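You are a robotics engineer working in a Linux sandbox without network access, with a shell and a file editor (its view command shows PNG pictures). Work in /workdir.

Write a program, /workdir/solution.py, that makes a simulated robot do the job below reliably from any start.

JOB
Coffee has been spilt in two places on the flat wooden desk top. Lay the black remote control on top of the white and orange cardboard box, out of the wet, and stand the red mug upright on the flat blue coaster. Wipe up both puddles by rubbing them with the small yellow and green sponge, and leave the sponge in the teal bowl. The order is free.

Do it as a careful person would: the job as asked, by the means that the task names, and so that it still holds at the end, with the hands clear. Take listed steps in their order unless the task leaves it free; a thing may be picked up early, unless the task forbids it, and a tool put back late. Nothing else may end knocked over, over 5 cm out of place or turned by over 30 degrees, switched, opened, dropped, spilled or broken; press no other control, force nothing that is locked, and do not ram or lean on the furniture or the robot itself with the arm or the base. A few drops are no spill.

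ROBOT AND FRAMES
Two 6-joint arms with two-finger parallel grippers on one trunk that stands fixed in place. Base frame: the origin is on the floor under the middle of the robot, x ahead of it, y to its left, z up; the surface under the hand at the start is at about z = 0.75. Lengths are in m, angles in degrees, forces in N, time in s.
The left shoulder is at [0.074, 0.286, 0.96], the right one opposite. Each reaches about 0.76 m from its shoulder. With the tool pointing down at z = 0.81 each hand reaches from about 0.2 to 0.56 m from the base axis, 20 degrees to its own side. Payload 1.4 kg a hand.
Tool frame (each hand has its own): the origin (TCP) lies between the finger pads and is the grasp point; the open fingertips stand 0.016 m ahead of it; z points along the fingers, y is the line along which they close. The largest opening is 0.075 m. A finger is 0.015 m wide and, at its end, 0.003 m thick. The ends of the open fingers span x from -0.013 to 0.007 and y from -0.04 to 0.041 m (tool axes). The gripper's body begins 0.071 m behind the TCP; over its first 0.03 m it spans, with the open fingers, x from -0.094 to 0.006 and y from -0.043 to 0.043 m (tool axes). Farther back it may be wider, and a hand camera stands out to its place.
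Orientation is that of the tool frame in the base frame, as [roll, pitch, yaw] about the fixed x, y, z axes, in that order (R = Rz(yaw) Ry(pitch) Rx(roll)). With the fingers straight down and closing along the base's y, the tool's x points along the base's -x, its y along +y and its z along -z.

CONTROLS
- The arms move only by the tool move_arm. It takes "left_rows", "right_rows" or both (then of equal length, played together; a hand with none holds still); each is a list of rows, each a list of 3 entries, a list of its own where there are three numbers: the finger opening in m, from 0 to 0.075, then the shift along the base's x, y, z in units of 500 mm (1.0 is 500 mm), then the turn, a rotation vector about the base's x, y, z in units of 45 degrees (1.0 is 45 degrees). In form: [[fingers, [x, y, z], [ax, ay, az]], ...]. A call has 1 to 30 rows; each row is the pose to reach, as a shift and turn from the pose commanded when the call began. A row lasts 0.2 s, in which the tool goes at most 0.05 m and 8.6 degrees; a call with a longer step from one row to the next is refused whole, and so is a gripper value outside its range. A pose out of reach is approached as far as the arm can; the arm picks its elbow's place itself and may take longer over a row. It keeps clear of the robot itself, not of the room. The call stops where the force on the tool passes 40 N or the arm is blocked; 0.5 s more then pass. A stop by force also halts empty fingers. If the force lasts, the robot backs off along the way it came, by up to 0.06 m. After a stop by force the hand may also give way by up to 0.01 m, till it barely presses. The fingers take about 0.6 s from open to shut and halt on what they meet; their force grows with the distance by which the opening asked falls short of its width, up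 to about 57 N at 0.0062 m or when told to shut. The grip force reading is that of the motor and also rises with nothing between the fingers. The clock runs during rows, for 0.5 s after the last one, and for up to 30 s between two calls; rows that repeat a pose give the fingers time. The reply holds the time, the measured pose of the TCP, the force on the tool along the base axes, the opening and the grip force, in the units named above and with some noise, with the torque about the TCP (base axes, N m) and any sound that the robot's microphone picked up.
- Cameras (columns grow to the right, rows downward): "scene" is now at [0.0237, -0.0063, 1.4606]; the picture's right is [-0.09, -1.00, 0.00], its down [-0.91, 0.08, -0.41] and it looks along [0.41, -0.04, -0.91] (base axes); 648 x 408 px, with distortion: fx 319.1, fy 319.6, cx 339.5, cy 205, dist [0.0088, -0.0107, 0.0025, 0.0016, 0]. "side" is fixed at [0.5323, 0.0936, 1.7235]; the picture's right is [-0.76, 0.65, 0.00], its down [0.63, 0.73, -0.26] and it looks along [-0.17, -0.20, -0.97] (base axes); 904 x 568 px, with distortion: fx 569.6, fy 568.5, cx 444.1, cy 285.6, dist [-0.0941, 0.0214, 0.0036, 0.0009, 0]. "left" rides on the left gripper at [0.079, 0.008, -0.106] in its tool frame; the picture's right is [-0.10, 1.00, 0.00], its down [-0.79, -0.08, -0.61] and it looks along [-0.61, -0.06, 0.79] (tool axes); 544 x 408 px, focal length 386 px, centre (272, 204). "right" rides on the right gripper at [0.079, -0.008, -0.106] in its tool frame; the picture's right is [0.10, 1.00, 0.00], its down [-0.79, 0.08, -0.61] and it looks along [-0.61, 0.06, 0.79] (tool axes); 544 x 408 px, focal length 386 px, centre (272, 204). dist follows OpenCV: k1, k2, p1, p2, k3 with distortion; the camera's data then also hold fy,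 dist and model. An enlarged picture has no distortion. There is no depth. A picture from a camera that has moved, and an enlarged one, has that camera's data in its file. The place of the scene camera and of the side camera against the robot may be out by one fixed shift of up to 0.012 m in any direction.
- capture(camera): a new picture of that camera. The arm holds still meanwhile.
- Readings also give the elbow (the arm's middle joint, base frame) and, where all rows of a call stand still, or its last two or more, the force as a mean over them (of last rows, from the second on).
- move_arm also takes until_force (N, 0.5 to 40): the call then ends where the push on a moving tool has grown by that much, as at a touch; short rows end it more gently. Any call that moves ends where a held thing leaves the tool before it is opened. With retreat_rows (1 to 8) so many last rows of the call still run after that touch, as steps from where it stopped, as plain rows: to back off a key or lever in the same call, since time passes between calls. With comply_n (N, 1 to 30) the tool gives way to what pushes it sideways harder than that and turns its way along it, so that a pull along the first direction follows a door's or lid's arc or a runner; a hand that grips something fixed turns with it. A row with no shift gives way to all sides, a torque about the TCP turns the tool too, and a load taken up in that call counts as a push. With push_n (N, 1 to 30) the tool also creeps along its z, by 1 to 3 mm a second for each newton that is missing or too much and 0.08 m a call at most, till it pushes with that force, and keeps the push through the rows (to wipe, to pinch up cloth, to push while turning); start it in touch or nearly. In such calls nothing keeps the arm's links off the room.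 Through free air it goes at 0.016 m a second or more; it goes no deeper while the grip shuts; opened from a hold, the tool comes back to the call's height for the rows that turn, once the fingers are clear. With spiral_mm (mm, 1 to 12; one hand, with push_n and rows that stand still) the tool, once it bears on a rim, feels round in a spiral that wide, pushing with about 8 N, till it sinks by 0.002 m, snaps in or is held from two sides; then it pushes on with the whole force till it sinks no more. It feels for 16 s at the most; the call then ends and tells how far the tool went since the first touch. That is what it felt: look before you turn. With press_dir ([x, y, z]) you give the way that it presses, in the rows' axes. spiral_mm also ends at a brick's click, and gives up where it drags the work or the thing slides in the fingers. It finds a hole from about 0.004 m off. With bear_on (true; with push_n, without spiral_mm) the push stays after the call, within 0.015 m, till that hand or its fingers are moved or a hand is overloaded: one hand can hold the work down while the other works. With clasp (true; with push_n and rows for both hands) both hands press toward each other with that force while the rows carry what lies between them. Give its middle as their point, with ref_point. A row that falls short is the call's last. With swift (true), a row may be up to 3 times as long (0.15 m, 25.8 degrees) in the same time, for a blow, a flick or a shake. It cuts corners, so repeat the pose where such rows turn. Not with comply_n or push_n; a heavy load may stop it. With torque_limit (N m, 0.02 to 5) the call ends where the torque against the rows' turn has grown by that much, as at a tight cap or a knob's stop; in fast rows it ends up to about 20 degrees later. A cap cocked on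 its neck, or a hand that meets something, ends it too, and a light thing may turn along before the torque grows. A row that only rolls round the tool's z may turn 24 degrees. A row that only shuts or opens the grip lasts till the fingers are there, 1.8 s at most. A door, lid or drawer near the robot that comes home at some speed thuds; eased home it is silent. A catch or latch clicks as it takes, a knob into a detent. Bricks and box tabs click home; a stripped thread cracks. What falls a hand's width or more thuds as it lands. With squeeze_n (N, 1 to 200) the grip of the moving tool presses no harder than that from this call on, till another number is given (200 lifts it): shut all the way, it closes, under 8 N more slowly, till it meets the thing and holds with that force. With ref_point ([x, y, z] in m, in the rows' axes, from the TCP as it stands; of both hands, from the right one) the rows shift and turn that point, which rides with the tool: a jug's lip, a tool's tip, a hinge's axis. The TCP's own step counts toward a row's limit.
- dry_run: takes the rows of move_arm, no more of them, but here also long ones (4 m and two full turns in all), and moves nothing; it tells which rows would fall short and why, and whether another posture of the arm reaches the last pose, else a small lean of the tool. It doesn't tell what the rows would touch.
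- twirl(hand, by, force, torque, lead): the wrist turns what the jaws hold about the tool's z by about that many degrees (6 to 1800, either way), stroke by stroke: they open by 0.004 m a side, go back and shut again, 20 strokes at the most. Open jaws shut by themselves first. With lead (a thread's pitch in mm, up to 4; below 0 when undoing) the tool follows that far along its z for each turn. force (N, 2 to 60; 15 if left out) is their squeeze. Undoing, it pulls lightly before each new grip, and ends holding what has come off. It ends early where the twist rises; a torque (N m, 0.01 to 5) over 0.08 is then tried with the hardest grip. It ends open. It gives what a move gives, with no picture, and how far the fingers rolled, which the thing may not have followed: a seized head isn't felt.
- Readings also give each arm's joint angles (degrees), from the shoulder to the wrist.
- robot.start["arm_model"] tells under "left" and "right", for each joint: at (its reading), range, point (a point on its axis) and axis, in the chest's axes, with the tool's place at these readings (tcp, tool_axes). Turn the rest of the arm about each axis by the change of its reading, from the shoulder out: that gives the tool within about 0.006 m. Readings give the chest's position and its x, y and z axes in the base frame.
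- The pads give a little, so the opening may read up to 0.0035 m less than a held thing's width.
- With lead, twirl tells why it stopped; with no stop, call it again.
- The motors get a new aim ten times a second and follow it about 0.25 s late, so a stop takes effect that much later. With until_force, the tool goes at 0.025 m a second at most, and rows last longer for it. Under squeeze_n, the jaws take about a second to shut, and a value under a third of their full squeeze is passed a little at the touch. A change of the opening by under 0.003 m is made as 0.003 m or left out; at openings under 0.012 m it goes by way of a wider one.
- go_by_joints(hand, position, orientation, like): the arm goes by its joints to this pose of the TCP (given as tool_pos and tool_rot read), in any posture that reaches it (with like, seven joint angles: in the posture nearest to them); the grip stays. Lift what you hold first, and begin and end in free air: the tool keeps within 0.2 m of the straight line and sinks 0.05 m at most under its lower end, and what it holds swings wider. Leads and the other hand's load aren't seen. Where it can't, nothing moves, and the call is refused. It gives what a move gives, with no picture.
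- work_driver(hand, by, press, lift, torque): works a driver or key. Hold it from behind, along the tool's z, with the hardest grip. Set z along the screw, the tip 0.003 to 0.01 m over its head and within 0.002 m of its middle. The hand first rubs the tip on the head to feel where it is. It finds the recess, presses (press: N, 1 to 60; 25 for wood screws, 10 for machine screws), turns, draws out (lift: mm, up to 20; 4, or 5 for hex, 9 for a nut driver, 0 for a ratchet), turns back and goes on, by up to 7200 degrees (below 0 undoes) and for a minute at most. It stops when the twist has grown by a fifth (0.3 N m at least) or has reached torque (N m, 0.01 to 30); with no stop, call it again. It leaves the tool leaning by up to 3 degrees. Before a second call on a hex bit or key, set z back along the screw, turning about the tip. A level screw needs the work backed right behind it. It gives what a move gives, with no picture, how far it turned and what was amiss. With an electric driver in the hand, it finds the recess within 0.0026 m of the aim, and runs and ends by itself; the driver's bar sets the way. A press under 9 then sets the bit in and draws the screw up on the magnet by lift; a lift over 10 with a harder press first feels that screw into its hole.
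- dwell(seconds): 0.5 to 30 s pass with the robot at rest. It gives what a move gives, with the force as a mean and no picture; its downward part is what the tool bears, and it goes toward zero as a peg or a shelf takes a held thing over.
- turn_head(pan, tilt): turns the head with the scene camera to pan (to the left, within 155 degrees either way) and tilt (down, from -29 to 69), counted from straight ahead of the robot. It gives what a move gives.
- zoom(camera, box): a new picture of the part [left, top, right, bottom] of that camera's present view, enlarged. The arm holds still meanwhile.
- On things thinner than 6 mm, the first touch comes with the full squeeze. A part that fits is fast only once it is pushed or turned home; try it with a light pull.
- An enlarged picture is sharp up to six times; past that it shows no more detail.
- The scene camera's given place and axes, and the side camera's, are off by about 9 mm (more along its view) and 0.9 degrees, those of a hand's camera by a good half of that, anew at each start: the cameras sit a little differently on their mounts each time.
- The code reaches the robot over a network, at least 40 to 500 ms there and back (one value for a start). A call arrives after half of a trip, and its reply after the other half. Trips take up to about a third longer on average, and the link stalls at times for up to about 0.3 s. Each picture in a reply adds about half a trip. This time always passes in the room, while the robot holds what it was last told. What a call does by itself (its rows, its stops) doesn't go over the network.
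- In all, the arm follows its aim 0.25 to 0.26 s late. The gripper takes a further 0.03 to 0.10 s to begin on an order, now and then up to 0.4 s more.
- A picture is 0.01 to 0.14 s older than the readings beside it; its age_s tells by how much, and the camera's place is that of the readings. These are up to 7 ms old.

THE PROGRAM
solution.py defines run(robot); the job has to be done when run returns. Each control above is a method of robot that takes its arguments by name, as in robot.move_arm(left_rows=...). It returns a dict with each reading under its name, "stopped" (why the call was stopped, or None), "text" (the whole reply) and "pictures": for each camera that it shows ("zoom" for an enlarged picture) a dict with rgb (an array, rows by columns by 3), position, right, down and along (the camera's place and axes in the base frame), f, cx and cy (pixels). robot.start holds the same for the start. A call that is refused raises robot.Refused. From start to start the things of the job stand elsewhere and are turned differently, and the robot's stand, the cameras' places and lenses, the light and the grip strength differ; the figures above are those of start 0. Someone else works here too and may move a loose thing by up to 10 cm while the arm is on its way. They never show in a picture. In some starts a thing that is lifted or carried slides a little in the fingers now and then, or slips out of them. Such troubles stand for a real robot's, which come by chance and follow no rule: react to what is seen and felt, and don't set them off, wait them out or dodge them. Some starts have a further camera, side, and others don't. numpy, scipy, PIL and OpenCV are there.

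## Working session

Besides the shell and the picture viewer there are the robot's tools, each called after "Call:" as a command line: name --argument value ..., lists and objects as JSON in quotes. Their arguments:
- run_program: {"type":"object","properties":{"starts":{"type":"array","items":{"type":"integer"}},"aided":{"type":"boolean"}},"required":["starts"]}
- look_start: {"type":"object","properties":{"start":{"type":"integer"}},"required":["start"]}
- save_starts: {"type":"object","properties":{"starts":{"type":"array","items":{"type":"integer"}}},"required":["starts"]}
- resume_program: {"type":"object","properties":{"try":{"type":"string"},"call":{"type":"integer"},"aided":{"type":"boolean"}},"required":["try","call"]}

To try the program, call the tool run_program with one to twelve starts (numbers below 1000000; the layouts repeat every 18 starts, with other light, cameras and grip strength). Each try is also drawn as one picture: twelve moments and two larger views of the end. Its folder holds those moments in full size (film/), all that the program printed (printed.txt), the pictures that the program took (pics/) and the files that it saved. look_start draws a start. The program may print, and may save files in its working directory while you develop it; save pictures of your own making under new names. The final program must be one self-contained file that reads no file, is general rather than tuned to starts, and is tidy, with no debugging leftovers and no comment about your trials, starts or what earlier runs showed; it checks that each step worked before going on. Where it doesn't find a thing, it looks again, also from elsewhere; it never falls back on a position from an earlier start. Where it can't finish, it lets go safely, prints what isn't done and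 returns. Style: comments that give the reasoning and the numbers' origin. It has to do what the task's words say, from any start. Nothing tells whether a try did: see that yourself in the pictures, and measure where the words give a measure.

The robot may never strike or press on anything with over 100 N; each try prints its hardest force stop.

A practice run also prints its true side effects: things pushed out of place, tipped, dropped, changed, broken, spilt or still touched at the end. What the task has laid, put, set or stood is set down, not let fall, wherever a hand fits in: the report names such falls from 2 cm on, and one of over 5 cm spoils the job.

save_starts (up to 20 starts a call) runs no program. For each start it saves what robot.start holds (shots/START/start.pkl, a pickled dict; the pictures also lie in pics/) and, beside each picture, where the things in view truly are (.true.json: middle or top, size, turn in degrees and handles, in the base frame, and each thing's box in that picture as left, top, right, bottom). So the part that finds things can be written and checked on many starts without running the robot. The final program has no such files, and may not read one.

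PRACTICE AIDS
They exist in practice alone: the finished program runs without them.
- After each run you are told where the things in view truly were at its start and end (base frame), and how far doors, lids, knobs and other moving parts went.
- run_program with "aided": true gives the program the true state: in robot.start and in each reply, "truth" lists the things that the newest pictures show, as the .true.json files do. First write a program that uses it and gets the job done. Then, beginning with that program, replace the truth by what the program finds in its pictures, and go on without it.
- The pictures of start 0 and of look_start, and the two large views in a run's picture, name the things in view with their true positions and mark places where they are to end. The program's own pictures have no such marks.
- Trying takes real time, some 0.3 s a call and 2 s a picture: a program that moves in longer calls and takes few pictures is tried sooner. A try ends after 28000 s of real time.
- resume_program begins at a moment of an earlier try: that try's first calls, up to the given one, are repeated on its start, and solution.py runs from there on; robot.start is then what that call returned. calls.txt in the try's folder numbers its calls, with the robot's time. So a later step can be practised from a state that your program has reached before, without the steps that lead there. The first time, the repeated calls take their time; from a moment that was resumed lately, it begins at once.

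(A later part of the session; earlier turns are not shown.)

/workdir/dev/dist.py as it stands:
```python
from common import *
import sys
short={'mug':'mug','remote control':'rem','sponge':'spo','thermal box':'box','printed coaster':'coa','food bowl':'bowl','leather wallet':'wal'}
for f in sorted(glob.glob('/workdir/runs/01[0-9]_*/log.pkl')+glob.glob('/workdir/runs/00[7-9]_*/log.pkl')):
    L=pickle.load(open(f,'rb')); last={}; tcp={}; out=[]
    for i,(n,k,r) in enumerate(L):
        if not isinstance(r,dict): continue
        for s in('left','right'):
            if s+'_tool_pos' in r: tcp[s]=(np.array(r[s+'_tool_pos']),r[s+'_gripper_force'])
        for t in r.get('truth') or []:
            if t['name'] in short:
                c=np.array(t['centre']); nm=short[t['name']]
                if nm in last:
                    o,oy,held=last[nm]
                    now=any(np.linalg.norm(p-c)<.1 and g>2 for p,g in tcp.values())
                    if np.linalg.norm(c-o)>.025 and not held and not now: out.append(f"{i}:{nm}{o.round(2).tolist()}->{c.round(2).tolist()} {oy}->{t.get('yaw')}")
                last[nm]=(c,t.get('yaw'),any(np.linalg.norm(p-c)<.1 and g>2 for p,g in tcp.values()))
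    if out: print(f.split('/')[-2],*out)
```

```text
start 304: the program ran to its end; ended at 329 s after 221 calls; force stops 0; side effects: none; picture: runs/024_start304/film.png
truly, at the start (base frame, m): remote control middle [0.54, 0.05, 0.76], turned -90.0 degrees; thermal box middle [0.5, 0.289, 0.783], turned -139.0 degrees; mug middle [0.471, 0.139, 0.8], turned 3.0 degrees; printed coaster middle [0.691, 0.217, 0.76], turned -52.0 degrees; sponge middle [0.398, -0.099, 0.766]; food bowl middle [0.449, -0.271, 0.771], turned 84.0 degrees; remote control dimmer key middle [0.535, 0.041, 0.771], slid to -0.0 (shut 0.0, open 0.002); remote control brighter key middle [0.56, 0.059, 0.771], slid to -0.0 (shut 0.0, open 0.002); remote control input key middle [0.585, 0.041, 0.771], slid to -0.0 (shut 0.0, open 0.002); remote control power key middle [0.608, 0.059, 0.771], slid to -0.0 (shut 0.0, open 0.002); black keyboard mute key middle [0.5, 0.422, 0.774], slid to -0.0 (shut 0.0, open 0.004); black keyboard number pad enter key middle [0.519, 0.422, 0.774], slid to -0.0 (shut 0.0, open 0.004); black keyboard number pad dot key middle [0.499, 0.441, 0.774], slid to -0.0 (shut 0.0, open 0.004); black keyboard calc key middle [0.538, 0.423, 0.774], slid to -0.0 (shut 0.0, open 0.004); black keyboard number pad three key middle [0.518, 0.441, 0.774], slid to -0.0 (shut 0.0, open 0.004); black keyboard number pad zero key middle [0.499, 0.46, 0.774], slid to -0.0 (shut 0.0, open 0.004)
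truly, at the end (base frame, m): remote control middle [0.505, 0.285, 0.823], turned -51.0 degrees; thermal box middle [0.5, 0.289, 0.783], turned -139.0 degrees; mug middle [0.708, 0.212, 0.814], turned -17.0 degrees; printed coaster middle [0.691, 0.217, 0.76], turned -52.0 degrees; sponge middle [0.45, -0.272, 0.777]; food bowl middle [0.449, -0.271, 0.771], turned 84.0 degrees; gamepad right stick middle [0.402, 0.548, 0.799], turned to -0.0 degrees (shut -20.0, open 20.0); gamepad two key middle [0.425, 0.524, 0.79], slid to -0.0 (shut 0.0, open 0.002); gamepad left stick middle [0.393, 0.591, 0.799], turned to -0.0 degrees (shut -20.0, open 20.0); gamepad one key middle [0.43, 0.54, 0.79], slid to -0.0 (shut 0.0, open 0.002); gamepad middle [0.391, 0.569, 0.773], turned -78.0 degrees; gamepad pause key middle [0.423, 0.575, 0.791], slid to -0.0 (shut 0.0, open 0.002); gamepad cross key middle [0.41, 0.618, 0.791], slid to -0.0 (shut 0.0, open 0.002); black keyboard number pad dot key middle [0.5, 0.441, 0.774], slid to -0.0 (shut 0.0, open 0.004); black keyboard mute key middle [0.5, 0.422, 0.774], slid to -0.0 (shut 0.0, open 0.004); black keyboard number pad zero key middle [0.499, 0.46, 0.774], slid to -0.0 (shut 0.0, open 0.004)
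truly, parts that move: remote control dimmer key slides from 0 (shut) to 2 (open) mm: -0 at the start, -0 to -0 on the way, -0 at the end; remote control brighter key slides from 0 (shut) to 2 (open) mm: -0 at the start, -0 to -0 on the way, -0 at the end; remote control input key slides from 0 (shut) to 2 (open) mm: -0 at the start, -0 to -0 on the way, -0 at the end; remote control power key slides from 0 (shut) to 2 (open) mm: -0 at the start, -0 to -0 on the way, -0 at the end; black keyboard mute key slides from 0 (shut) to 4 (open) mm: -0 at the start, -0 to -0 on the way, -0 at the end; black keyboard number pad enter key slides from 0 (shut) to 4 (open) mm: -0 at the start, -0 to -0 on the way, -0 at the end; black keyboard number pad dot key slides from 0 (shut) to 4 (open) mm: -0 at the start, -0 to -0 on the way, -0 at the end; black keyboard calc key slides from 0 (shut) to 4 (open) mm: -0 at the start, -0 to -0 on the way, -0 at the end
While wiping up the coffee: something has been moved.
While wiping up the coffee: something has been moved.
While wiping up the coffee: something has been moved.
While wiping up the coffee: something has been moved.
  STOP 217.0 stopped in row 2 (right hand): the held thing left the tool; the comma
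All is done.

start 309: the program ran to its end; ended at 473 s after 336 calls; force stops 0; side effects: none; picture: runs/024_start309/film.png
truly, at the start (base frame, m): remote control middle [0.49, 0.05, 0.76], turned -90.0 degrees; thermal box middle [0.482, 0.183, 0.783], turned 86.0 degrees; mug middle [0.352, 0.247, 0.8], turned -56.0 degrees; printed coaster middle [0.61, 0.15, 0.76], turned -176.0 degrees; sponge middle [0.361, -0.19, 0.766]; food bowl middle [0.505, -0.214, 0.771], turned 7.0 degrees; remote control dimmer key middle [0.485, 0.041, 0.771], slid to -0.0 (shut 0.0, open 0.002); remote control brighter key middle [0.51, 0.059, 0.771], slid to -0.0 (shut 0.0, open 0.002); remote control input key middle [0.535, 0.041, 0.771], slid to -0.0 (shut 0.0, open 0.002); remote control power key middle [0.558, 0.059, 0.771], slid to -0.0 (shut 0.0, open 0.002); black keyboard mute key middle [0.45, 0.422, 0.774], slid to -0.0 (shut 0.0, open 0.004); black keyboard number pad enter key middle [0.469, 0.422, 0.774], slid to -0.0 (shut 0.0, open 0.004); black keyboard number pad dot key middle [0.45, 0.441, 0.774], slid to -0.0 (shut 0.0, open 0.004); black keyboard calc key middle [0.488, 0.423, 0.774], slid to -0.0 (shut 0.0, open 0.004); black keyboard number pad three key middle [0.469, 0.441, 0.774], slid to -0.0 (shut 0.0, open 0.004); black keyboard number pad zero key middle [0.449, 0.46, 0.774], slid to -0.0 (shut 0.0, open 0.004)
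truly, at the end (base frame, m): remote control middle [0.497, 0.172, 0.823], turned -11.0 degrees; thermal box middle [0.481, 0.185, 0.783], turned 85.0 degrees; mug middle [0.627, 0.151, 0.814], turned 9.0 degrees; printed coaster middle [0.61, 0.15, 0.76], turned -176.0 degrees; sponge middle [0.506, -0.212, 0.775]; food bowl middle [0.506, -0.214, 0.771], turned 7.0 degrees; gamepad right stick middle [0.352, 0.548, 0.799], turned to -0.0 degrees (shut -20.0, open 20.0); gamepad two key middle [0.375, 0.524, 0.79], slid to -0.0 (shut 0.0, open 0.002); gamepad left stick middle [0.343, 0.591, 0.799], turned to -0.0 degrees (shut -20.0, open 20.0); gamepad one key middle [0.38, 0.54, 0.79], slid to -0.0 (shut 0.0, open 0.002); gamepad pause key middle [0.374, 0.575, 0.791], slid to -0.0 (shut 0.0, open 0.002); gamepad middle [0.341, 0.569, 0.773], turned -78.0 degrees; gamepad cross key middle [0.36, 0.618, 0.791], slid to -0.0 (shut 0.0, open 0.002); black keyboard number pad dot key middle [0.45, 0.441, 0.774], slid to -0.0 (shut 0.0, open 0.004); black keyboard number pad zero key middle [0.449, 0.46, 0.774], slid to -0.0 (shut 0.0, open 0.004); black keyboard mute key middle [0.45, 0.422, 0.774], slid to -0.0 (shut 0.0, open 0.004)
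truly, parts that move: remote control dimmer key slides from 0 (shut) to 2 (open) mm: -0 at the start, -0 to -0 on the way, -0 at the end; remote control brighter key slides from 0 (shut) to 2 (open) mm: -0 at the start, -0 to -0 on the way, -0 at the end; remote control input key slides from 0 (shut) to 2 (open) mm: -0 at the start, -0 to -0 on the way, -0 at the end; remote control power key slides from 0 (shut) to 2 (open) mm: -0 at the start, -0 to -0 on the way, -0 at the end; black keyboard mute key slides from 0 (shut) to 4 (open) mm: -0 at the start, -0 to -0 on the way, -0 at the end; black keyboard number pad enter key slides from 0 (shut) to 4 (open) mm: -0 at the start, -0 to -0 on the way, -0 at the end; black keyboard number pad dot key slides from 0 (shut) to 4 (open) mm: -0 at the start, -0 to -0 on the way, -0 at the end; black keyboard calc key slides from 0 (shut) to 4 (open) mm: -0 at the start, -0 to -0 on the way, -0 at the end
While laying the remote on the box: the left hand has met something on its way down.
While laying the remote on the box: the left hand has met something on its way down.
While laying the remote on the box: the remote doesn't come to sit on the box.
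While laying the remote on the box: the left hand doesn't find the remote.
  STOP 355.4 stopped in row 2 (right hand): the held thing left the tool; the comma
All is done.

start 313: the program ran to its end; ended at 342 s after 264 calls; force stops 0; side effects: none; picture: runs/024_start313/film.png
truly, at the start (base frame, m): remote control middle [0.455, -0.005, 0.76], turned -83.0 degrees; thermal box middle [0.43, 0.17, 0.783], turned -90.0 degrees; mug middle [0.326, 0.126, 0.8], turned 87.0 degrees; printed coaster middle [0.574, 0.204, 0.76], turned 116.0 degrees; sponge middle [0.288, -0.182, 0.766]; food bowl middle [0.482, -0.246, 0.771], turned 88.0 degrees; remote control dimmer key middle [0.451, -0.015, 0.771], slid to -0.0 (shut 0.0, open 0.002); remote control brighter key middle [0.474, 0.006, 0.771], slid to -0.0 (shut 0.0, open 0.002); remote control input key middle [0.501, -0.009, 0.771], slid to -0.0 (shut 0.0, open 0.002); remote control power key middle [0.521, 0.012, 0.771], slid to -0.0 (shut 0.0, open 0.002); upper boom arm middle [0.598, -0.118, 1.251], turned to -0.0 degrees (shut -20.0, open 45.0); black keyboard mute key middle [0.4, 0.372, 0.774], slid to -0.0 (shut 0.0, open 0.004); leather wallet middle [0.613, -0.087, 0.757]; black keyboard number pad enter key middle [0.419, 0.372, 0.774], slid to -0.0 (shut 0.0, open 0.004); black keyboard number pad dot key middle [0.4, 0.391, 0.774], slid to -0.0 (shut 0.0, open 0.004); black keyboard calc key middle [0.438, 0.373, 0.774], slid to -0.0 (shut 0.0, open 0.004)
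truly, at the end (base frame, m): remote control middle [0.427, 0.171, 0.823], turned 180.0 degrees; thermal box middle [0.43, 0.17, 0.783], turned -90.0 degrees; mug middle [0.557, 0.195, 0.814], turned -129.0 degrees; printed coaster middle [0.575, 0.204, 0.76], turned 116.0 degrees; sponge middle [0.482, -0.247, 0.777]; food bowl middle [0.482, -0.246, 0.771], turned 88.0 degrees; gamepad right stick middle [0.302, 0.498, 0.799], turned to -0.0 degrees (shut -20.0, open 20.0); gamepad two key middle [0.325, 0.474, 0.79], slid to -0.0 (shut 0.0, open 0.002); gamepad one key middle [0.33, 0.489, 0.79], slid to -0.0 (shut 0.0, open 0.002); gamepad left stick middle [0.293, 0.541, 0.799], turned to -0.0 degrees (shut -20.0, open 20.0); gamepad pause key middle [0.324, 0.525, 0.791], slid to -0.0 (shut 0.0, open 0.002); gamepad middle [0.291, 0.519, 0.773], turned -78.0 degrees; gamepad cross key middle [0.31, 0.568, 0.791], slid to -0.0 (shut 0.0, open 0.002); black keyboard right key middle [0.399, 0.429, 0.774], slid to -0.0 (shut 0.0, open 0.004); black keyboard down key middle [0.398, 0.448, 0.774], slid to -0.0 (shut 0.0, open 0.004); black keyboard number pad zero key middle [0.399, 0.41, 0.774], slid to -0.0 (shut 0.0, open 0.004)
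truly, parts that move: remote control dimmer key slides from 0 (shut) to 2 (open) mm: -0 at the start, -0 to -0 on the way, -0 at the end; remote control brighter key slides from 0 (shut) to 2 (open) mm: -0 at the start, -0 to -0 on the way, -0 at the end; remote control input key slides from 0 (shut) to 2 (open) mm: -0 at the start, -0 to -0 on the way, -0 at the end; remote control power key slides from 0 (shut) to 2 (open) mm: -0 at the start, -0 to -0 on the way, -0 at the end; upper boom arm turns from -20 (shut) to 45 (open) degrees: -0 at the start, -0 to -0 on the way, -0 at the end; black keyboard mute key slides from 0 (shut) to 4 (open) mm: -0 at the start, -0 to -0 on the way, -0 at the end; black keyboard number pad enter key slides from 0 (shut) to 4 (open) mm: -0 at the start, -0 to -0 on the way, -0 at the end; black keyboard number pad dot key slides from 0 (shut) to 4 (open) mm: -0 at the start, -0 to -0 on the way, -0 at the end
While standing the mug on the coaster: something has been moved.
All is done.

start 317: the program ran to its end; ended at 283 s after 226 calls; force stops 0; side effects: none; picture: runs/024_start317/film.png
truly, at the start (base frame, m): remote control middle [0.579, 0.008, 0.76], turned -87.0 degrees; thermal box middle [0.38, 0.239, 0.783], turned -153.0 degrees; mug middle [0.399, 0.079, 0.8], turned 156.0 degrees; printed coaster middle [0.567, 0.172, 0.76], turned 160.0 degrees; sponge middle [0.282, -0.16, 0.766]; food bowl middle [0.386, -0.316, 0.771], turned -4.0 degrees; black keyboard mute key middle [0.4, 0.372, 0.774], slid to -0.0 (shut 0.0, open 0.004); black keyboard number pad enter key middle [0.419, 0.372, 0.774], slid to -0.0 (shut 0.0, open 0.004); black keyboard calc key middle [0.438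, 0.373, 0.774], slid to -0.0 (shut 0.0, open 0.004); black keyboard number pad dot key middle [0.4, 0.391, 0.774], slid to -0.0 (shut 0.0, open 0.004); black keyboard number pad three key middle [0.419, 0.391, 0.774], slid to -0.0 (shut 0.0, open 0.004); black keyboard plus key middle [0.457, 0.373, 0.774], slid to -0.0 (shut 0.0, open 0.004); remote control dimmer key middle [0.574, -0.001, 0.771], slid to -0.0 (shut 0.0, open 0.002); black keyboard number pad six key middle [0.438, 0.392, 0.774], slid to -0.0 (shut 0.0, open 0.004); black keyboard number pad zero key middle [0.399, 0.41, 0.774], slid to -0.0 (shut 0.0, open 0.004); black keyboard number pad minus key middle [0.476, 0.374, 0.774], slid to -0.0 (shut 0.0, open 0.004)
truly, at the end (base frame, m): remote control middle [0.382, 0.233, 0.823], turned -64.0 degrees; thermal box middle [0.38, 0.239, 0.783], turned -153.0 degrees; mug middle [0.551, 0.167, 0.814], turned -153.0 degrees; printed coaster middle [0.567, 0.172, 0.76], turned 160.0 degrees; sponge middle [0.386, -0.31, 0.779]; food bowl middle [0.386, -0.314, 0.771], turned -3.0 degrees; gamepad right stick middle [0.302, 0.498, 0.799], turned to -0.0 degrees (shut -20.0, open 20.0); gamepad two key middle [0.325, 0.474, 0.79], slid to -0.0 (shut 0.0, open 0.002); gamepad left stick middle [0.293, 0.541, 0.799], turned to -0.0 degrees (shut -20.0, open 20.0); gamepad one key middle [0.33, 0.489, 0.79], slid to -0.0 (shut 0.0, open 0.002); gamepad pause key middle [0.324, 0.525, 0.791], slid to -0.0 (shut 0.0, open 0.002); gamepad middle [0.291, 0.519, 0.773], turned -78.0 degrees; gamepad cross key middle [0.31, 0.568, 0.791], slid to -0.0 (shut 0.0, open 0.002); black keyboard right key middle [0.399, 0.429, 0.774], slid to -0.0 (shut 0.0, open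 0.004); black keyboard down key middle [0.398, 0.448, 0.774], slid to -0.0 (shut 0.0, open 0.004); black keyboard number pad zero key middle [0.399, 0.41, 0.774], slid to -0.0 (shut 0.0, open 0.004)
truly, parts that move: black keyboard mute key slides from 0 (shut) to 4 (open) mm: -0 at the start, -0 to -0 on the way, -0 at the end; black keyboard number pad enter key slides from 0 (shut) to 4 (open) mm: -0 at the start, -0 to -0 on the way, -0 at the end; black keyboard calc key slides from 0 (shut) to 4 (open) mm: -0 at the start, -0 to -0 on the way, -0 at the end; black keyboard number pad dot key slides from 0 (shut) to 4 (open) mm: -0 at the start, -0 to -0 on the way, -0 at the end; black keyboard number pad three key slides from 0 (shut) to 4 (open) mm: -0 at the start, -0 to -0 on the way, -0 at the end; black keyboard plus key slides from 0 (shut) to 4 (open) mm: -0 at the start, -0 to -0 on the way, -0 at the end; remote control dimmer key slides from 0 (shut) to 2 (open) mm: -0 at the start, -0 to -0 on the way, -0 at the end; black keyboard number pad six key slides from 0 (shut) to 4 (open) mm: -0 at the start, -0 to -0 on the way, -0 at the end
  STOP 177.7 stopped in row 2 (right hand): the held thing left the tool; the comma
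  STOP 205.3 stopped in row 5 (right hand): the held thing left the tool; the comma
  STOP 208.2 stopped in row 5 (right hand): the held thing left the tool; the comma
  STOP 273.9 stopped in row 1 (right hand): the held thing left the tool; the comma
All is done.

start 314: the program ran to its end; ended at 223 s after 177 calls; force stops 0; side effects: none; picture: runs/024_start314/film.png
truly, at the start (base frame, m): remote control middle [0.49, -0.05, 0.76], turned -90.0 degrees; thermal box middle [0.387, 0.21, 0.783], turned -175.0 degrees; mug middle [0.391, 0.049, 0.8], turned -34.0 degrees; printed coaster middle [0.63, 0.135, 0.76], turned 55.0 degrees; sponge middle [0.34, -0.21, 0.766]; food bowl middle [0.438, -0.357, 0.771], turned -81.0 degrees; remote control dimmer key middle [0.485, -0.059, 0.771], slid to -0.0 (shut 0.0, open 0.002); remote control brighter key middle [0.51, -0.041, 0.771], slid to -0.0 (shut 0.0, open 0.002); remote control input key middle [0.535, -0.059, 0.771], slid to -0.0 (shut 0.0, open 0.002); remote control power key middle [0.558, -0.041, 0.771], slid to -0.0 (shut 0.0, open 0.002); black keyboard mute key middle [0.45, 0.322, 0.774], slid to -0.0 (shut 0.0, open 0.004); black keyboard number pad enter key middle [0.469, 0.322, 0.774], slid to -0.0 (shut 0.0, open 0.004); black keyboard number pad dot key middle [0.45, 0.341, 0.774], slid to -0.0 (shut 0.0, open 0.004); black keyboard calc key middle [0.488, 0.323, 0.774], slid to -0.0 (shut 0.0, open 0.004); black keyboard number pad three key middle [0.469, 0.341, 0.774], slid to -0.0 (shut 0.0, open 0.004); leather wallet middle [0.663, -0.137, 0.757]
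truly, at the end (base frame, m): remote control middle [0.382, 0.198, 0.823], turned -88.0 degrees; thermal box middle [0.387, 0.21, 0.783], turned -175.0 degrees; mug middle [0.64, 0.123, 0.814], turned -48.0 degrees; printed coaster middle [0.63, 0.135, 0.76], turned 56.0 degrees; sponge middle [0.438, -0.355, 0.777]; food bowl middle [0.438, -0.357, 0.771], turned -81.0 degrees; gamepad right stick middle [0.352, 0.448, 0.799], turned to -0.0 degrees (shut -20.0, open 20.0); gamepad left stick middle [0.343, 0.491, 0.799], turned to -0.0 degrees (shut -20.0, open 20.0); gamepad two key middle [0.375, 0.424, 0.79], slid to -0.0 (shut 0.0, open 0.002); gamepad one key middle [0.38, 0.439, 0.79], slid to -0.0 (shut 0.0, open 0.002); gamepad pause key middle [0.374, 0.475, 0.791], slid to -0.0 (shut 0.0, open 0.002); gamepad middle [0.341, 0.469, 0.773], turned -78.0 degrees; gamepad cross key middle [0.36, 0.518, 0.791], slid to -0.0 (shut 0.0, open 0.002); black keyboard right ctrl key middle [0.447, 0.436, 0.774], slid to -0.0 (shut 0.0, open 0.004); black keyboard left key middle [0.448, 0.417, 0.774], slid to -0.0 (shut 0.0, open 0.004); black keyboard fn key middle [0.447, 0.455, 0.774], slid to -0.0 (shut 0.0, open 0.004)
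truly, parts that move: remote control dimmer key slides from 0 (shut) to 2 (open) mm: -0 at the start, -0 to -0 on the way, -0 at the end; remote control brighter key slides from 0 (shut) to 2 (open) mm: -0 at the start, -0 to -0 on the way, -0 at the end; remote control input key slides from 0 (shut) to 2 (open) mm: -0 at the start, -0 to -0 on the way, -0 at the end; remote control power key slides from 0 (shut) to 2 (open) mm: -0 at the start, -0 to -0 on the way, -0 at the end; black keyboard mute key slides from 0 (shut) to 4 (open) mm: -0 at the start, -0 to -0 on the way, -0 at the end; black keyboard number pad enter key slides from 0 (shut) to 4 (open) mm: -0 at the start, -0 to -0 on the way, -0 at the end; black keyboard number pad dot key slides from 0 (shut) to 4 (open) mm: -0 at the start, -0 to -0 on the way, -0 at the end; black keyboard calc key slides from 0 (shut) to 4 (open) mm: -0 at the start, -0 to -0 on the way, -0 at the end
All is done.

start 305: the program ran to its end; ended at 347 s after 220 calls; force stops 0; side effects: none; picture: runs/024_start305/film.png
truly, at the start (base frame, m): remote control middle [0.49, -0.05, 0.76], turned -90.0 degrees; thermal box middle [0.441, 0.185, 0.783], turned -148.0 degrees; mug middle [0.349, 0.027, 0.8], turned -90.0 degrees; printed coaster middle [0.65, 0.048, 0.76], turned -103.0 degrees; sponge middle [0.344, -0.279, 0.766]; food bowl middle [0.493, -0.31, 0.771], turned 98.0 degrees; remote control dimmer key middle [0.485, -0.059, 0.771], slid to -0.0 (shut 0.0, open 0.002); remote control brighter key middle [0.51, -0.041, 0.771], slid to -0.0 (shut 0.0, open 0.002); remote control input key middle [0.535, -0.059, 0.771], slid to -0.0 (shut 0.0, open 0.002); remote control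 power key middle [0.558, -0.041, 0.771], slid to -0.0 (shut 0.0, open 0.002); lower boom arm middle [0.65, -0.456, 1.029], turned to -0.0 degrees (shut -25.0, open 20.0); black keyboard mute key middle [0.45, 0.322, 0.774], slid to -0.0 (shut 0.0, open 0.004); leather wallet middle [0.663, -0.137, 0.757]; black keyboard number pad enter key middle [0.469, 0.322, 0.774], slid to -0.0 (shut 0.0, open 0.004); black keyboard number pad dot key middle [0.45, 0.341, 0.774], slid to -0.0 (shut 0.0, open 0.004); upper boom arm middle [0.648, -0.168, 1.251], turned to -0.0 degrees (shut -20.0, open 45.0)
truly, at the end (base frame, m): remote control middle [0.496, 0.138, 0.823], turned -60.0 degrees; thermal box middle [0.494, 0.146, 0.783], turned -151.0 degrees; mug middle [0.663, 0.054, 0.814], turned 29.0 degrees; printed coaster middle [0.65, 0.048, 0.76], turned -103.0 degrees; sponge middle [0.494, -0.308, 0.775]; food bowl middle [0.493, -0.31, 0.771], turned 98.0 degrees; gamepad right stick middle [0.352, 0.448, 0.799], turned to -0.0 degrees (shut -20.0, open 20.0); gamepad left stick middle [0.343, 0.491, 0.799], turned to -0.0 degrees (shut -20.0, open 20.0); gamepad two key middle [0.375, 0.424, 0.79], slid to -0.0 (shut 0.0, open 0.002); gamepad pause key middle [0.374, 0.475, 0.791], slid to -0.0 (shut 0.0, open 0.002); gamepad one key middle [0.38, 0.439, 0.79], slid to -0.0 (shut 0.0, open 0.002); gamepad middle [0.341, 0.469, 0.773], turned -78.0 degrees; gamepad cross key middle [0.36, 0.518, 0.791], slid to -0.0 (shut 0.0, open 0.002); black keyboard right ctrl key middle [0.447, 0.436, 0.774], slid to -0.0 (shut 0.0, open 0.004); black keyboard fn key middle [0.447, 0.455, 0.774], slid to -0.0 (shut 0.0, open 0.004); black keyboard left key middle [0.448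, 0.417, 0.774], slid to -0.0 (shut 0.0, open 0.004)
truly, parts that move: remote control dimmer key slides from 0 (shut) to 2 (open) mm: -0 at the start, -0 to -0 on the way, -0 at the end; remote control brighter key slides from 0 (shut) to 2 (open) mm: -0 at the start, -0 to -0 on the way, -0 at the end; remote control input key slides from 0 (shut) to 2 (open) mm: -0 at the start, -0 to -0 on the way, -0 at the end; remote control power key slides from 0 (shut) to 2 (open) mm: -0 at the start, -0 to -0 on the way, -0 at the end; lower boom arm turns from -25 (shut) to 20 (open) degrees: -0 at the start, -0 to -0 on the way, -0 at the end; black keyboard mute key slides from 0 (shut) to 4 (open) mm: -0 at the start, -0 to -0 on the way, -0 at the end; black keyboard number pad enter key slides from 0 (shut) to 4 (open) mm: -0 at the start, -0 to -0 on the way, -0 at the end; black keyboard number pad dot key slides from 0 (shut) to 4 (open) mm: -0 at the start, -0 to -0 on the way, -0 at the end
  STOP 44.8 stopped in row 2 (left hand): the held thing left the tool; the comman
While standing the mug on the coaster: the left arm was stopped: stopped in row 2 (left hand): the held thing left the tool; the commanded pose is now the measured one.
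  STOP 224.3 stopped in row 4 (right hand): the held thing left the tool; the comma
All is done.
```

```bash
cd /workdir/dev; cat sv.py; python tl.py 024_start306 85 115 | cut -c1-200; python dist.py $(ls ../runs | grep ^024) 2>&1 | tail -20
```

```text
"""sv.py RUN call...: things after the survey at these calls, drawn, with truth"""
import sys; from replay import *
run=sys.argv[1]; calls=list(map(int,sys.argv[2:])); ims=[]; labs=[]
def hook(S,R):
    g=S.Desk.survey
    def survey(self,view=None,names=S.NAMES,*aa):
        view=view or self.overview(); i=R.i; s=g(self,view,names,*aa)
        if i in calls:
            T=truth_at(R.L,R.i)
            print(i,'nearer %.3f'%self.nearer)
            for n,t in self.things.items():
                tr=true_thing(S,T,n) if n!='wallet' else None
                print('  ',n,'*' if n in s else ' ',t.foot.round(3),round(t.yaw),'%.2f'%t.support,'' if tr is None else f'true {tr.foot.round(3)} {tr.yaw:.0f} d{((t.foot-tr.foot)*1000).round()}')
            im=(255*(view.rgb/255.)**.7).astype(np.uint8); im[view.hidden>0]=im[view.hidden>0]*0.85+(0,0,35)
            ims.append(draw(S,view,list(self.things.values()),im)); labs.append(i)
        return s
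    S.Desk.survey=survey
replay(run,max(calls)+1,hook=hook)
sheet(ims,min(len(ims),2),'/workdir/dev/a.png',labs)
85 119s l n18 [0.484 0.126 0.884] lag[-2  3 -3] h-90 t31 w41.4 g57 F[-6  0 -2]  rem[0.481, 0.131, 0.878],-177.0,1
86 z:scene
87 122s l n1 [0.482 0.128 0.878] lag[-1  2 -4] h-90 t31 w41.4 g57 F[-2  0  0]  rem[0.479, 0.132, 0.872],-177.0,1
88 122s l n1 [0.481 0.129 0.874] lag[-1  2 -3] h-90 t31 w41.4 g58 F[ 3 -1  0]  rem[0.478, 0.134, 0.867],-177.0,1
89 123s l n1 [0.48  0.129 0.869] lag[-2  3 -3] h-90 t31 w41.4 g57 F[ 2 -1  0]  rem[0.477, 0.134, 0.863],-177.0,1
90 124s l n1 [0.482 0.128 0.868] lag[-1  2  2] h-90 t31 w41.4 g57 F[ 2 -2  2]  rem[0.48, 0.133, 0.862],-177.0,2
91 125s l n1 [0.48  0.128 0.863] lag[-1  2  2] h-90 t31 w41.4 g57 F[0 1 1]  rem[0.478, 0.134, 0.857],-177.0,2
92 126s l n1 [0.481 0.128 0.858] lag[-1  2  2] h-90 t31 w41.4 g57 F[1 0 0]  rem[0.478, 0.133, 0.852],-177.0,2
93 127s l n1 [0.481 0.128 0.853] lag[-1  2  2] h-90 t31 w41.4 g57 F[0 0 0]  rem[0.479, 0.133, 0.847],-177.0,2
94 128s l n1 [0.481 0.128 0.848] lag[-1  2  1] h-90 t31 w41.4 g57 F[4 0 0]  rem[0.478, 0.134, 0.841],-177.0,2
95 129s l n1 [0.482 0.128 0.844] lag[0 1 2] h-90 t31 w41.4 g57 F[-1  1  0]  rem[0.479, 0.133, 0.838],-177.0,2
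96 130s l n1 [0.481 0.129 0.839] lag[0 2 2] h-90 t31 w41.4 g57 F[1 0 1]  rem[0.478, 0.134, 0.833],-177.0,2
97 130s l n1 [0.481 0.129 0.833] lag[0 2 1] h-90 t31 w41.4 g57 F[-3  0  1]  rem[0.478, 0.134, 0.827],-177.0,2
98 131s l n1 [0.482 0.128 0.829] lag[0 2 3] h-90 t31 w41.4 g56 F[ 0 -1  0]  rem[0.479, 0.133, 0.824],-177.0,2
99 132s l n1 [0.481 0.128 0.829] lag[1 1 7] h-90 t31 w41.4 g56 F[ 2 -1  5]  rem[0.479, 0.133, 0.823],-177.0,2
100 133s l n1 [0.481 0.127 0.828] lag[ 1  0 12] h-90 t31 w41.4 g57 F[-3 -1  6] 
101 z:scene
102 136s l n1 [0.482 0.126 0.829] lag[ 1 -1  5] h-90 t31 w41.4 g57 F[-7  0  2]  rem[0.48, 0.133, 0.824],-177.0,1
103 137s l n2 [0.484 0.126 0.83 ] lag[ 3 -1  5] h-90 t31 w66.4 g0 F[0 0 2]  rem[0.48, 0.133, 0.823],-177.0,0
104 139s l n4 [0.478 0.141 0.862] lag[-3 -1 -8] h-91 t30 w66.4 g0 F[ 0  0 -2] 
105 140s l n1 [0.478 0.141 0.876] lag[-3 -1 -9] h-91 t30 w66.4 g0 F[ 3 -1 -2] 
106 145s l n20 [0.295 0.36  0.909] lag[-2 -3 -3] h-3 t5 w75.0 g0 F[ 0 -1 -2] 
107 147s l n6 [0.24  0.429 1.   ] lag[ 1 -1  0] h30 t0 w75.0 g0 F[-1  0 -3] 
108 z:scene
109 z:scene
110 z:scene
111 z:scene
112 z:scene
113 z:scene
114 165s r n12 [ 0.311 -0.318  0.892] lag[ 0 -2  2] h38 t10 w75.0 g0 F[ 1 -1  1] 
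115 z:scene
008_start0 135:spo[0.51, -0.33, 0.78]->[0.5, -0.33, 0.8] None->None
009_start3 11:mug[0.35, 0.25, 0.8]->[0.36, 0.29, 0.8] -56.0->-54.0 12:mug[0.36, 0.29, 0.8]->[0.37, 0.33, 0.8] -54.0->-48.0
013_start19 12:mug[0.31, 0.16, 0.8]->[0.32, 0.22, 0.8] -5.0->-11.0
013_start23 43:box[0.51, 0.24, 0.78]->[0.45, 0.21, 0.78] -90.0->-93.0
013_start29 46:box[0.38, 0.24, 0.78]->[0.33, 0.15, 0.78] -153.0->-153.0
014_start29 12:mug[0.4, 0.08, 0.8]->[0.43, 0.12, 0.8] 156.0->160.0
015_start29 69:box[0.38, 0.24, 0.78]->[0.34, 0.17, 0.78] -153.0->-154.0
015_start52 12:mug[0.47, 0.14, 0.8]->[0.41, 0.14, 0.8] 3.0->3.0
019_start212 11:mug[0.32, 0.14, 0.8]->[0.32, 0.2, 0.8] 77.0->78.0
```

```bash
cd /workdir/dev; python sv.py 024_start306 108 115 && echo ok
```

```text
108 nearer -0.013
   box * [0.487 0.127 0.753] -91 0.82 true [0.48  0.12  0.753] -90 d[7. 7. 0.]
   bowl * [ 0.509 -0.325  0.75 ] 0 0.91 true [ 0.508 -0.328  0.75 ] -167 d[1. 3. 0.]
   coaster * [0.636 0.11  0.753] 36 0.90 true [0.625 0.105 0.753] 37 d[11.  5.  0.]
   wallet * [ 0.67  -0.136  0.75 ] 53 0.86 
   sponge * [ 0.355 -0.275  0.75 ] 38 0.99 true [ 0.354 -0.278  0.75 ] -141 d[1. 3. 0.]
   mug * [0.637 0.109 0.767] -180 0.82 true [0.625 0.105 0.767] 12 d[11.  4.  0.]
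   remote * [0.526 0.018 0.75 ] 1 0.77 true [0.48  0.133 0.813] -87 d[  46. -115.  -63.]
While laying the remote on the box: there is no way to take the remote where it has to go.
While laying the remote on the box: there is no way to take the remote where it has to go.
While laying the remote on the box: there is no way to take the remote where it has to go.
While laying the remote on the box: there is no way to take the remote where it has to go.
While laying the remote on the box: there is no way to take the remote where it has to go.
115 nearer -0.013
   box * [0.487 0.127 0.753] -91 0.82 true [0.48  0.12  0.753] -90 d[7. 7. 0.]
   bowl * [ 0.509 -0.325  0.75 ] 0 0.88 true [ 0.508 -0.328  0.75 ] -167 d[1. 3. 0.]
   coaster * [0.636 0.11  0.753] 36 0.92 true [0.625 0.105 0.753] 37 d[11.  5.  0.]
   wallet * [ 0.67  -0.136  0.75 ] 53 0.85 
   sponge * [ 0.355 -0.275  0.75 ] 38 0.98 true [ 0.354 -0.278  0.75 ] -141 d[1. 3. 0.]
   mug * [0.637 0.109 0.767] -180 0.82 true [0.625 0.105 0.767] 12 d[11.  4.  0.]
   remote * [0.526 0.018 0.75 ] 1 0.78 true [0.48  0.133 0.813] -87 d[  46. -115.  -63.]
ok
```

View /workdir/dev/a.png

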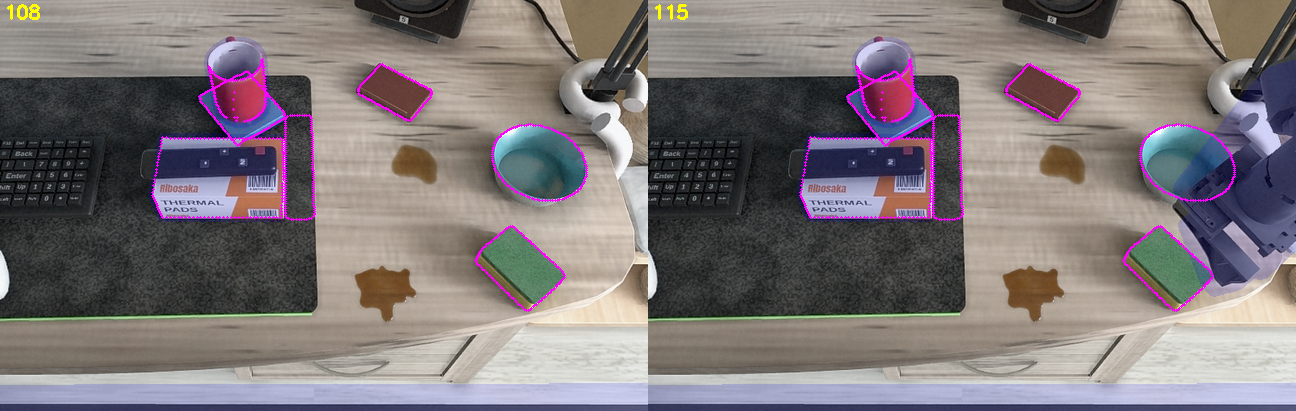

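```bash
cd /workdir/dev; cat chg.py; python chg.py 024_start304 024_start310 024_start313 2>&1 | tail -30
```

```text
"""every has_changed==True in these runs: which thing, and the truth"""
from replay import *
import io,contextlib
ims=[];labs=[]
for run in sys.argv[1:]:
    out=[]
    def hook(S,R):
        f=S.Desk.has_changed; g=S.Desk.survey; last={}
        def survey(self,view=None,names=S.NAMES,*aa):
            view=view or self.overview(); last['v']=view; last['s']=g(self,view,names,*aa); return last['s']
        def hc(self,*a):
            before=dict(self.things); r=f(self,*a)
            if r:
                T=truth_at(R.L,R.i); v=last['v']; ch=[n for n in before if n not in self.things or S.level_gap(before[n].foot,self.things[n].foot)>.012]
                out.append(f'{run} {R.i} '+str([(n,before[n].foot.round(3),(self.things[n].foot.round(3),round(float(self.things[n].support),2)) if n in self.things else 'gone',true_thing(S,T,n).foot.round(3) if n!='wallet' else 0) for n in ch]))
                im=(255*(v.rgb/255.)**.7).astype(np.uint8); im[v.hidden>0]=im[v.hidden>0]*0.75+(0,0,60)
                im=draw(S,v,[before[n] for n in ch],im,col=(0,255,0)); ims.append(draw(S,v,[self.things[n] for n in ch if n in self.things],im)); labs.append(f'{run[-2:]}:{R.i}')
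            return r
        S.Desk.has_changed=hc; S.Desk.survey=survey
    with contextlib.redirect_stdout(io.StringIO()): replay(run,hook=hook)
    print('\n'.join(out))
if ims: sheet(ims[:4],min(len(ims),2),'a.png',labs)
024_start304 107 [('sponge', array([ 0.385, -0.088,  0.75 ]), (array([ 0.35 , -0.099,  0.75 ]), 0.75), array([ 0.398, -0.099,  0.75 ]))]
024_start304 112 [('sponge', array([ 0.385, -0.088,  0.75 ]), (array([ 0.349, -0.099,  0.75 ]), 0.8), array([ 0.398, -0.099,  0.75 ]))]
024_start304 117 [('sponge', array([ 0.385, -0.088,  0.75 ]), (array([ 0.349, -0.099,  0.75 ]), 0.72), array([ 0.398, -0.099,  0.75 ]))]
024_start304 122 [('sponge', array([ 0.385, -0.088,  0.75 ]), (array([ 0.349, -0.099,  0.75 ]), 0.72), array([ 0.398, -0.099,  0.75 ]))]
024_start310 12 [('mug', array([0.487, 0.019, 0.753]), (array([0.436, 0.044, 0.753]), 0.74), array([0.419, 0.062, 0.753]))]
024_start313 12 [('mug', array([0.324, 0.103, 0.753]), (array([0.289, 0.161, 0.753]), 0.86), array([0.289, 0.163, 0.753]))]
```

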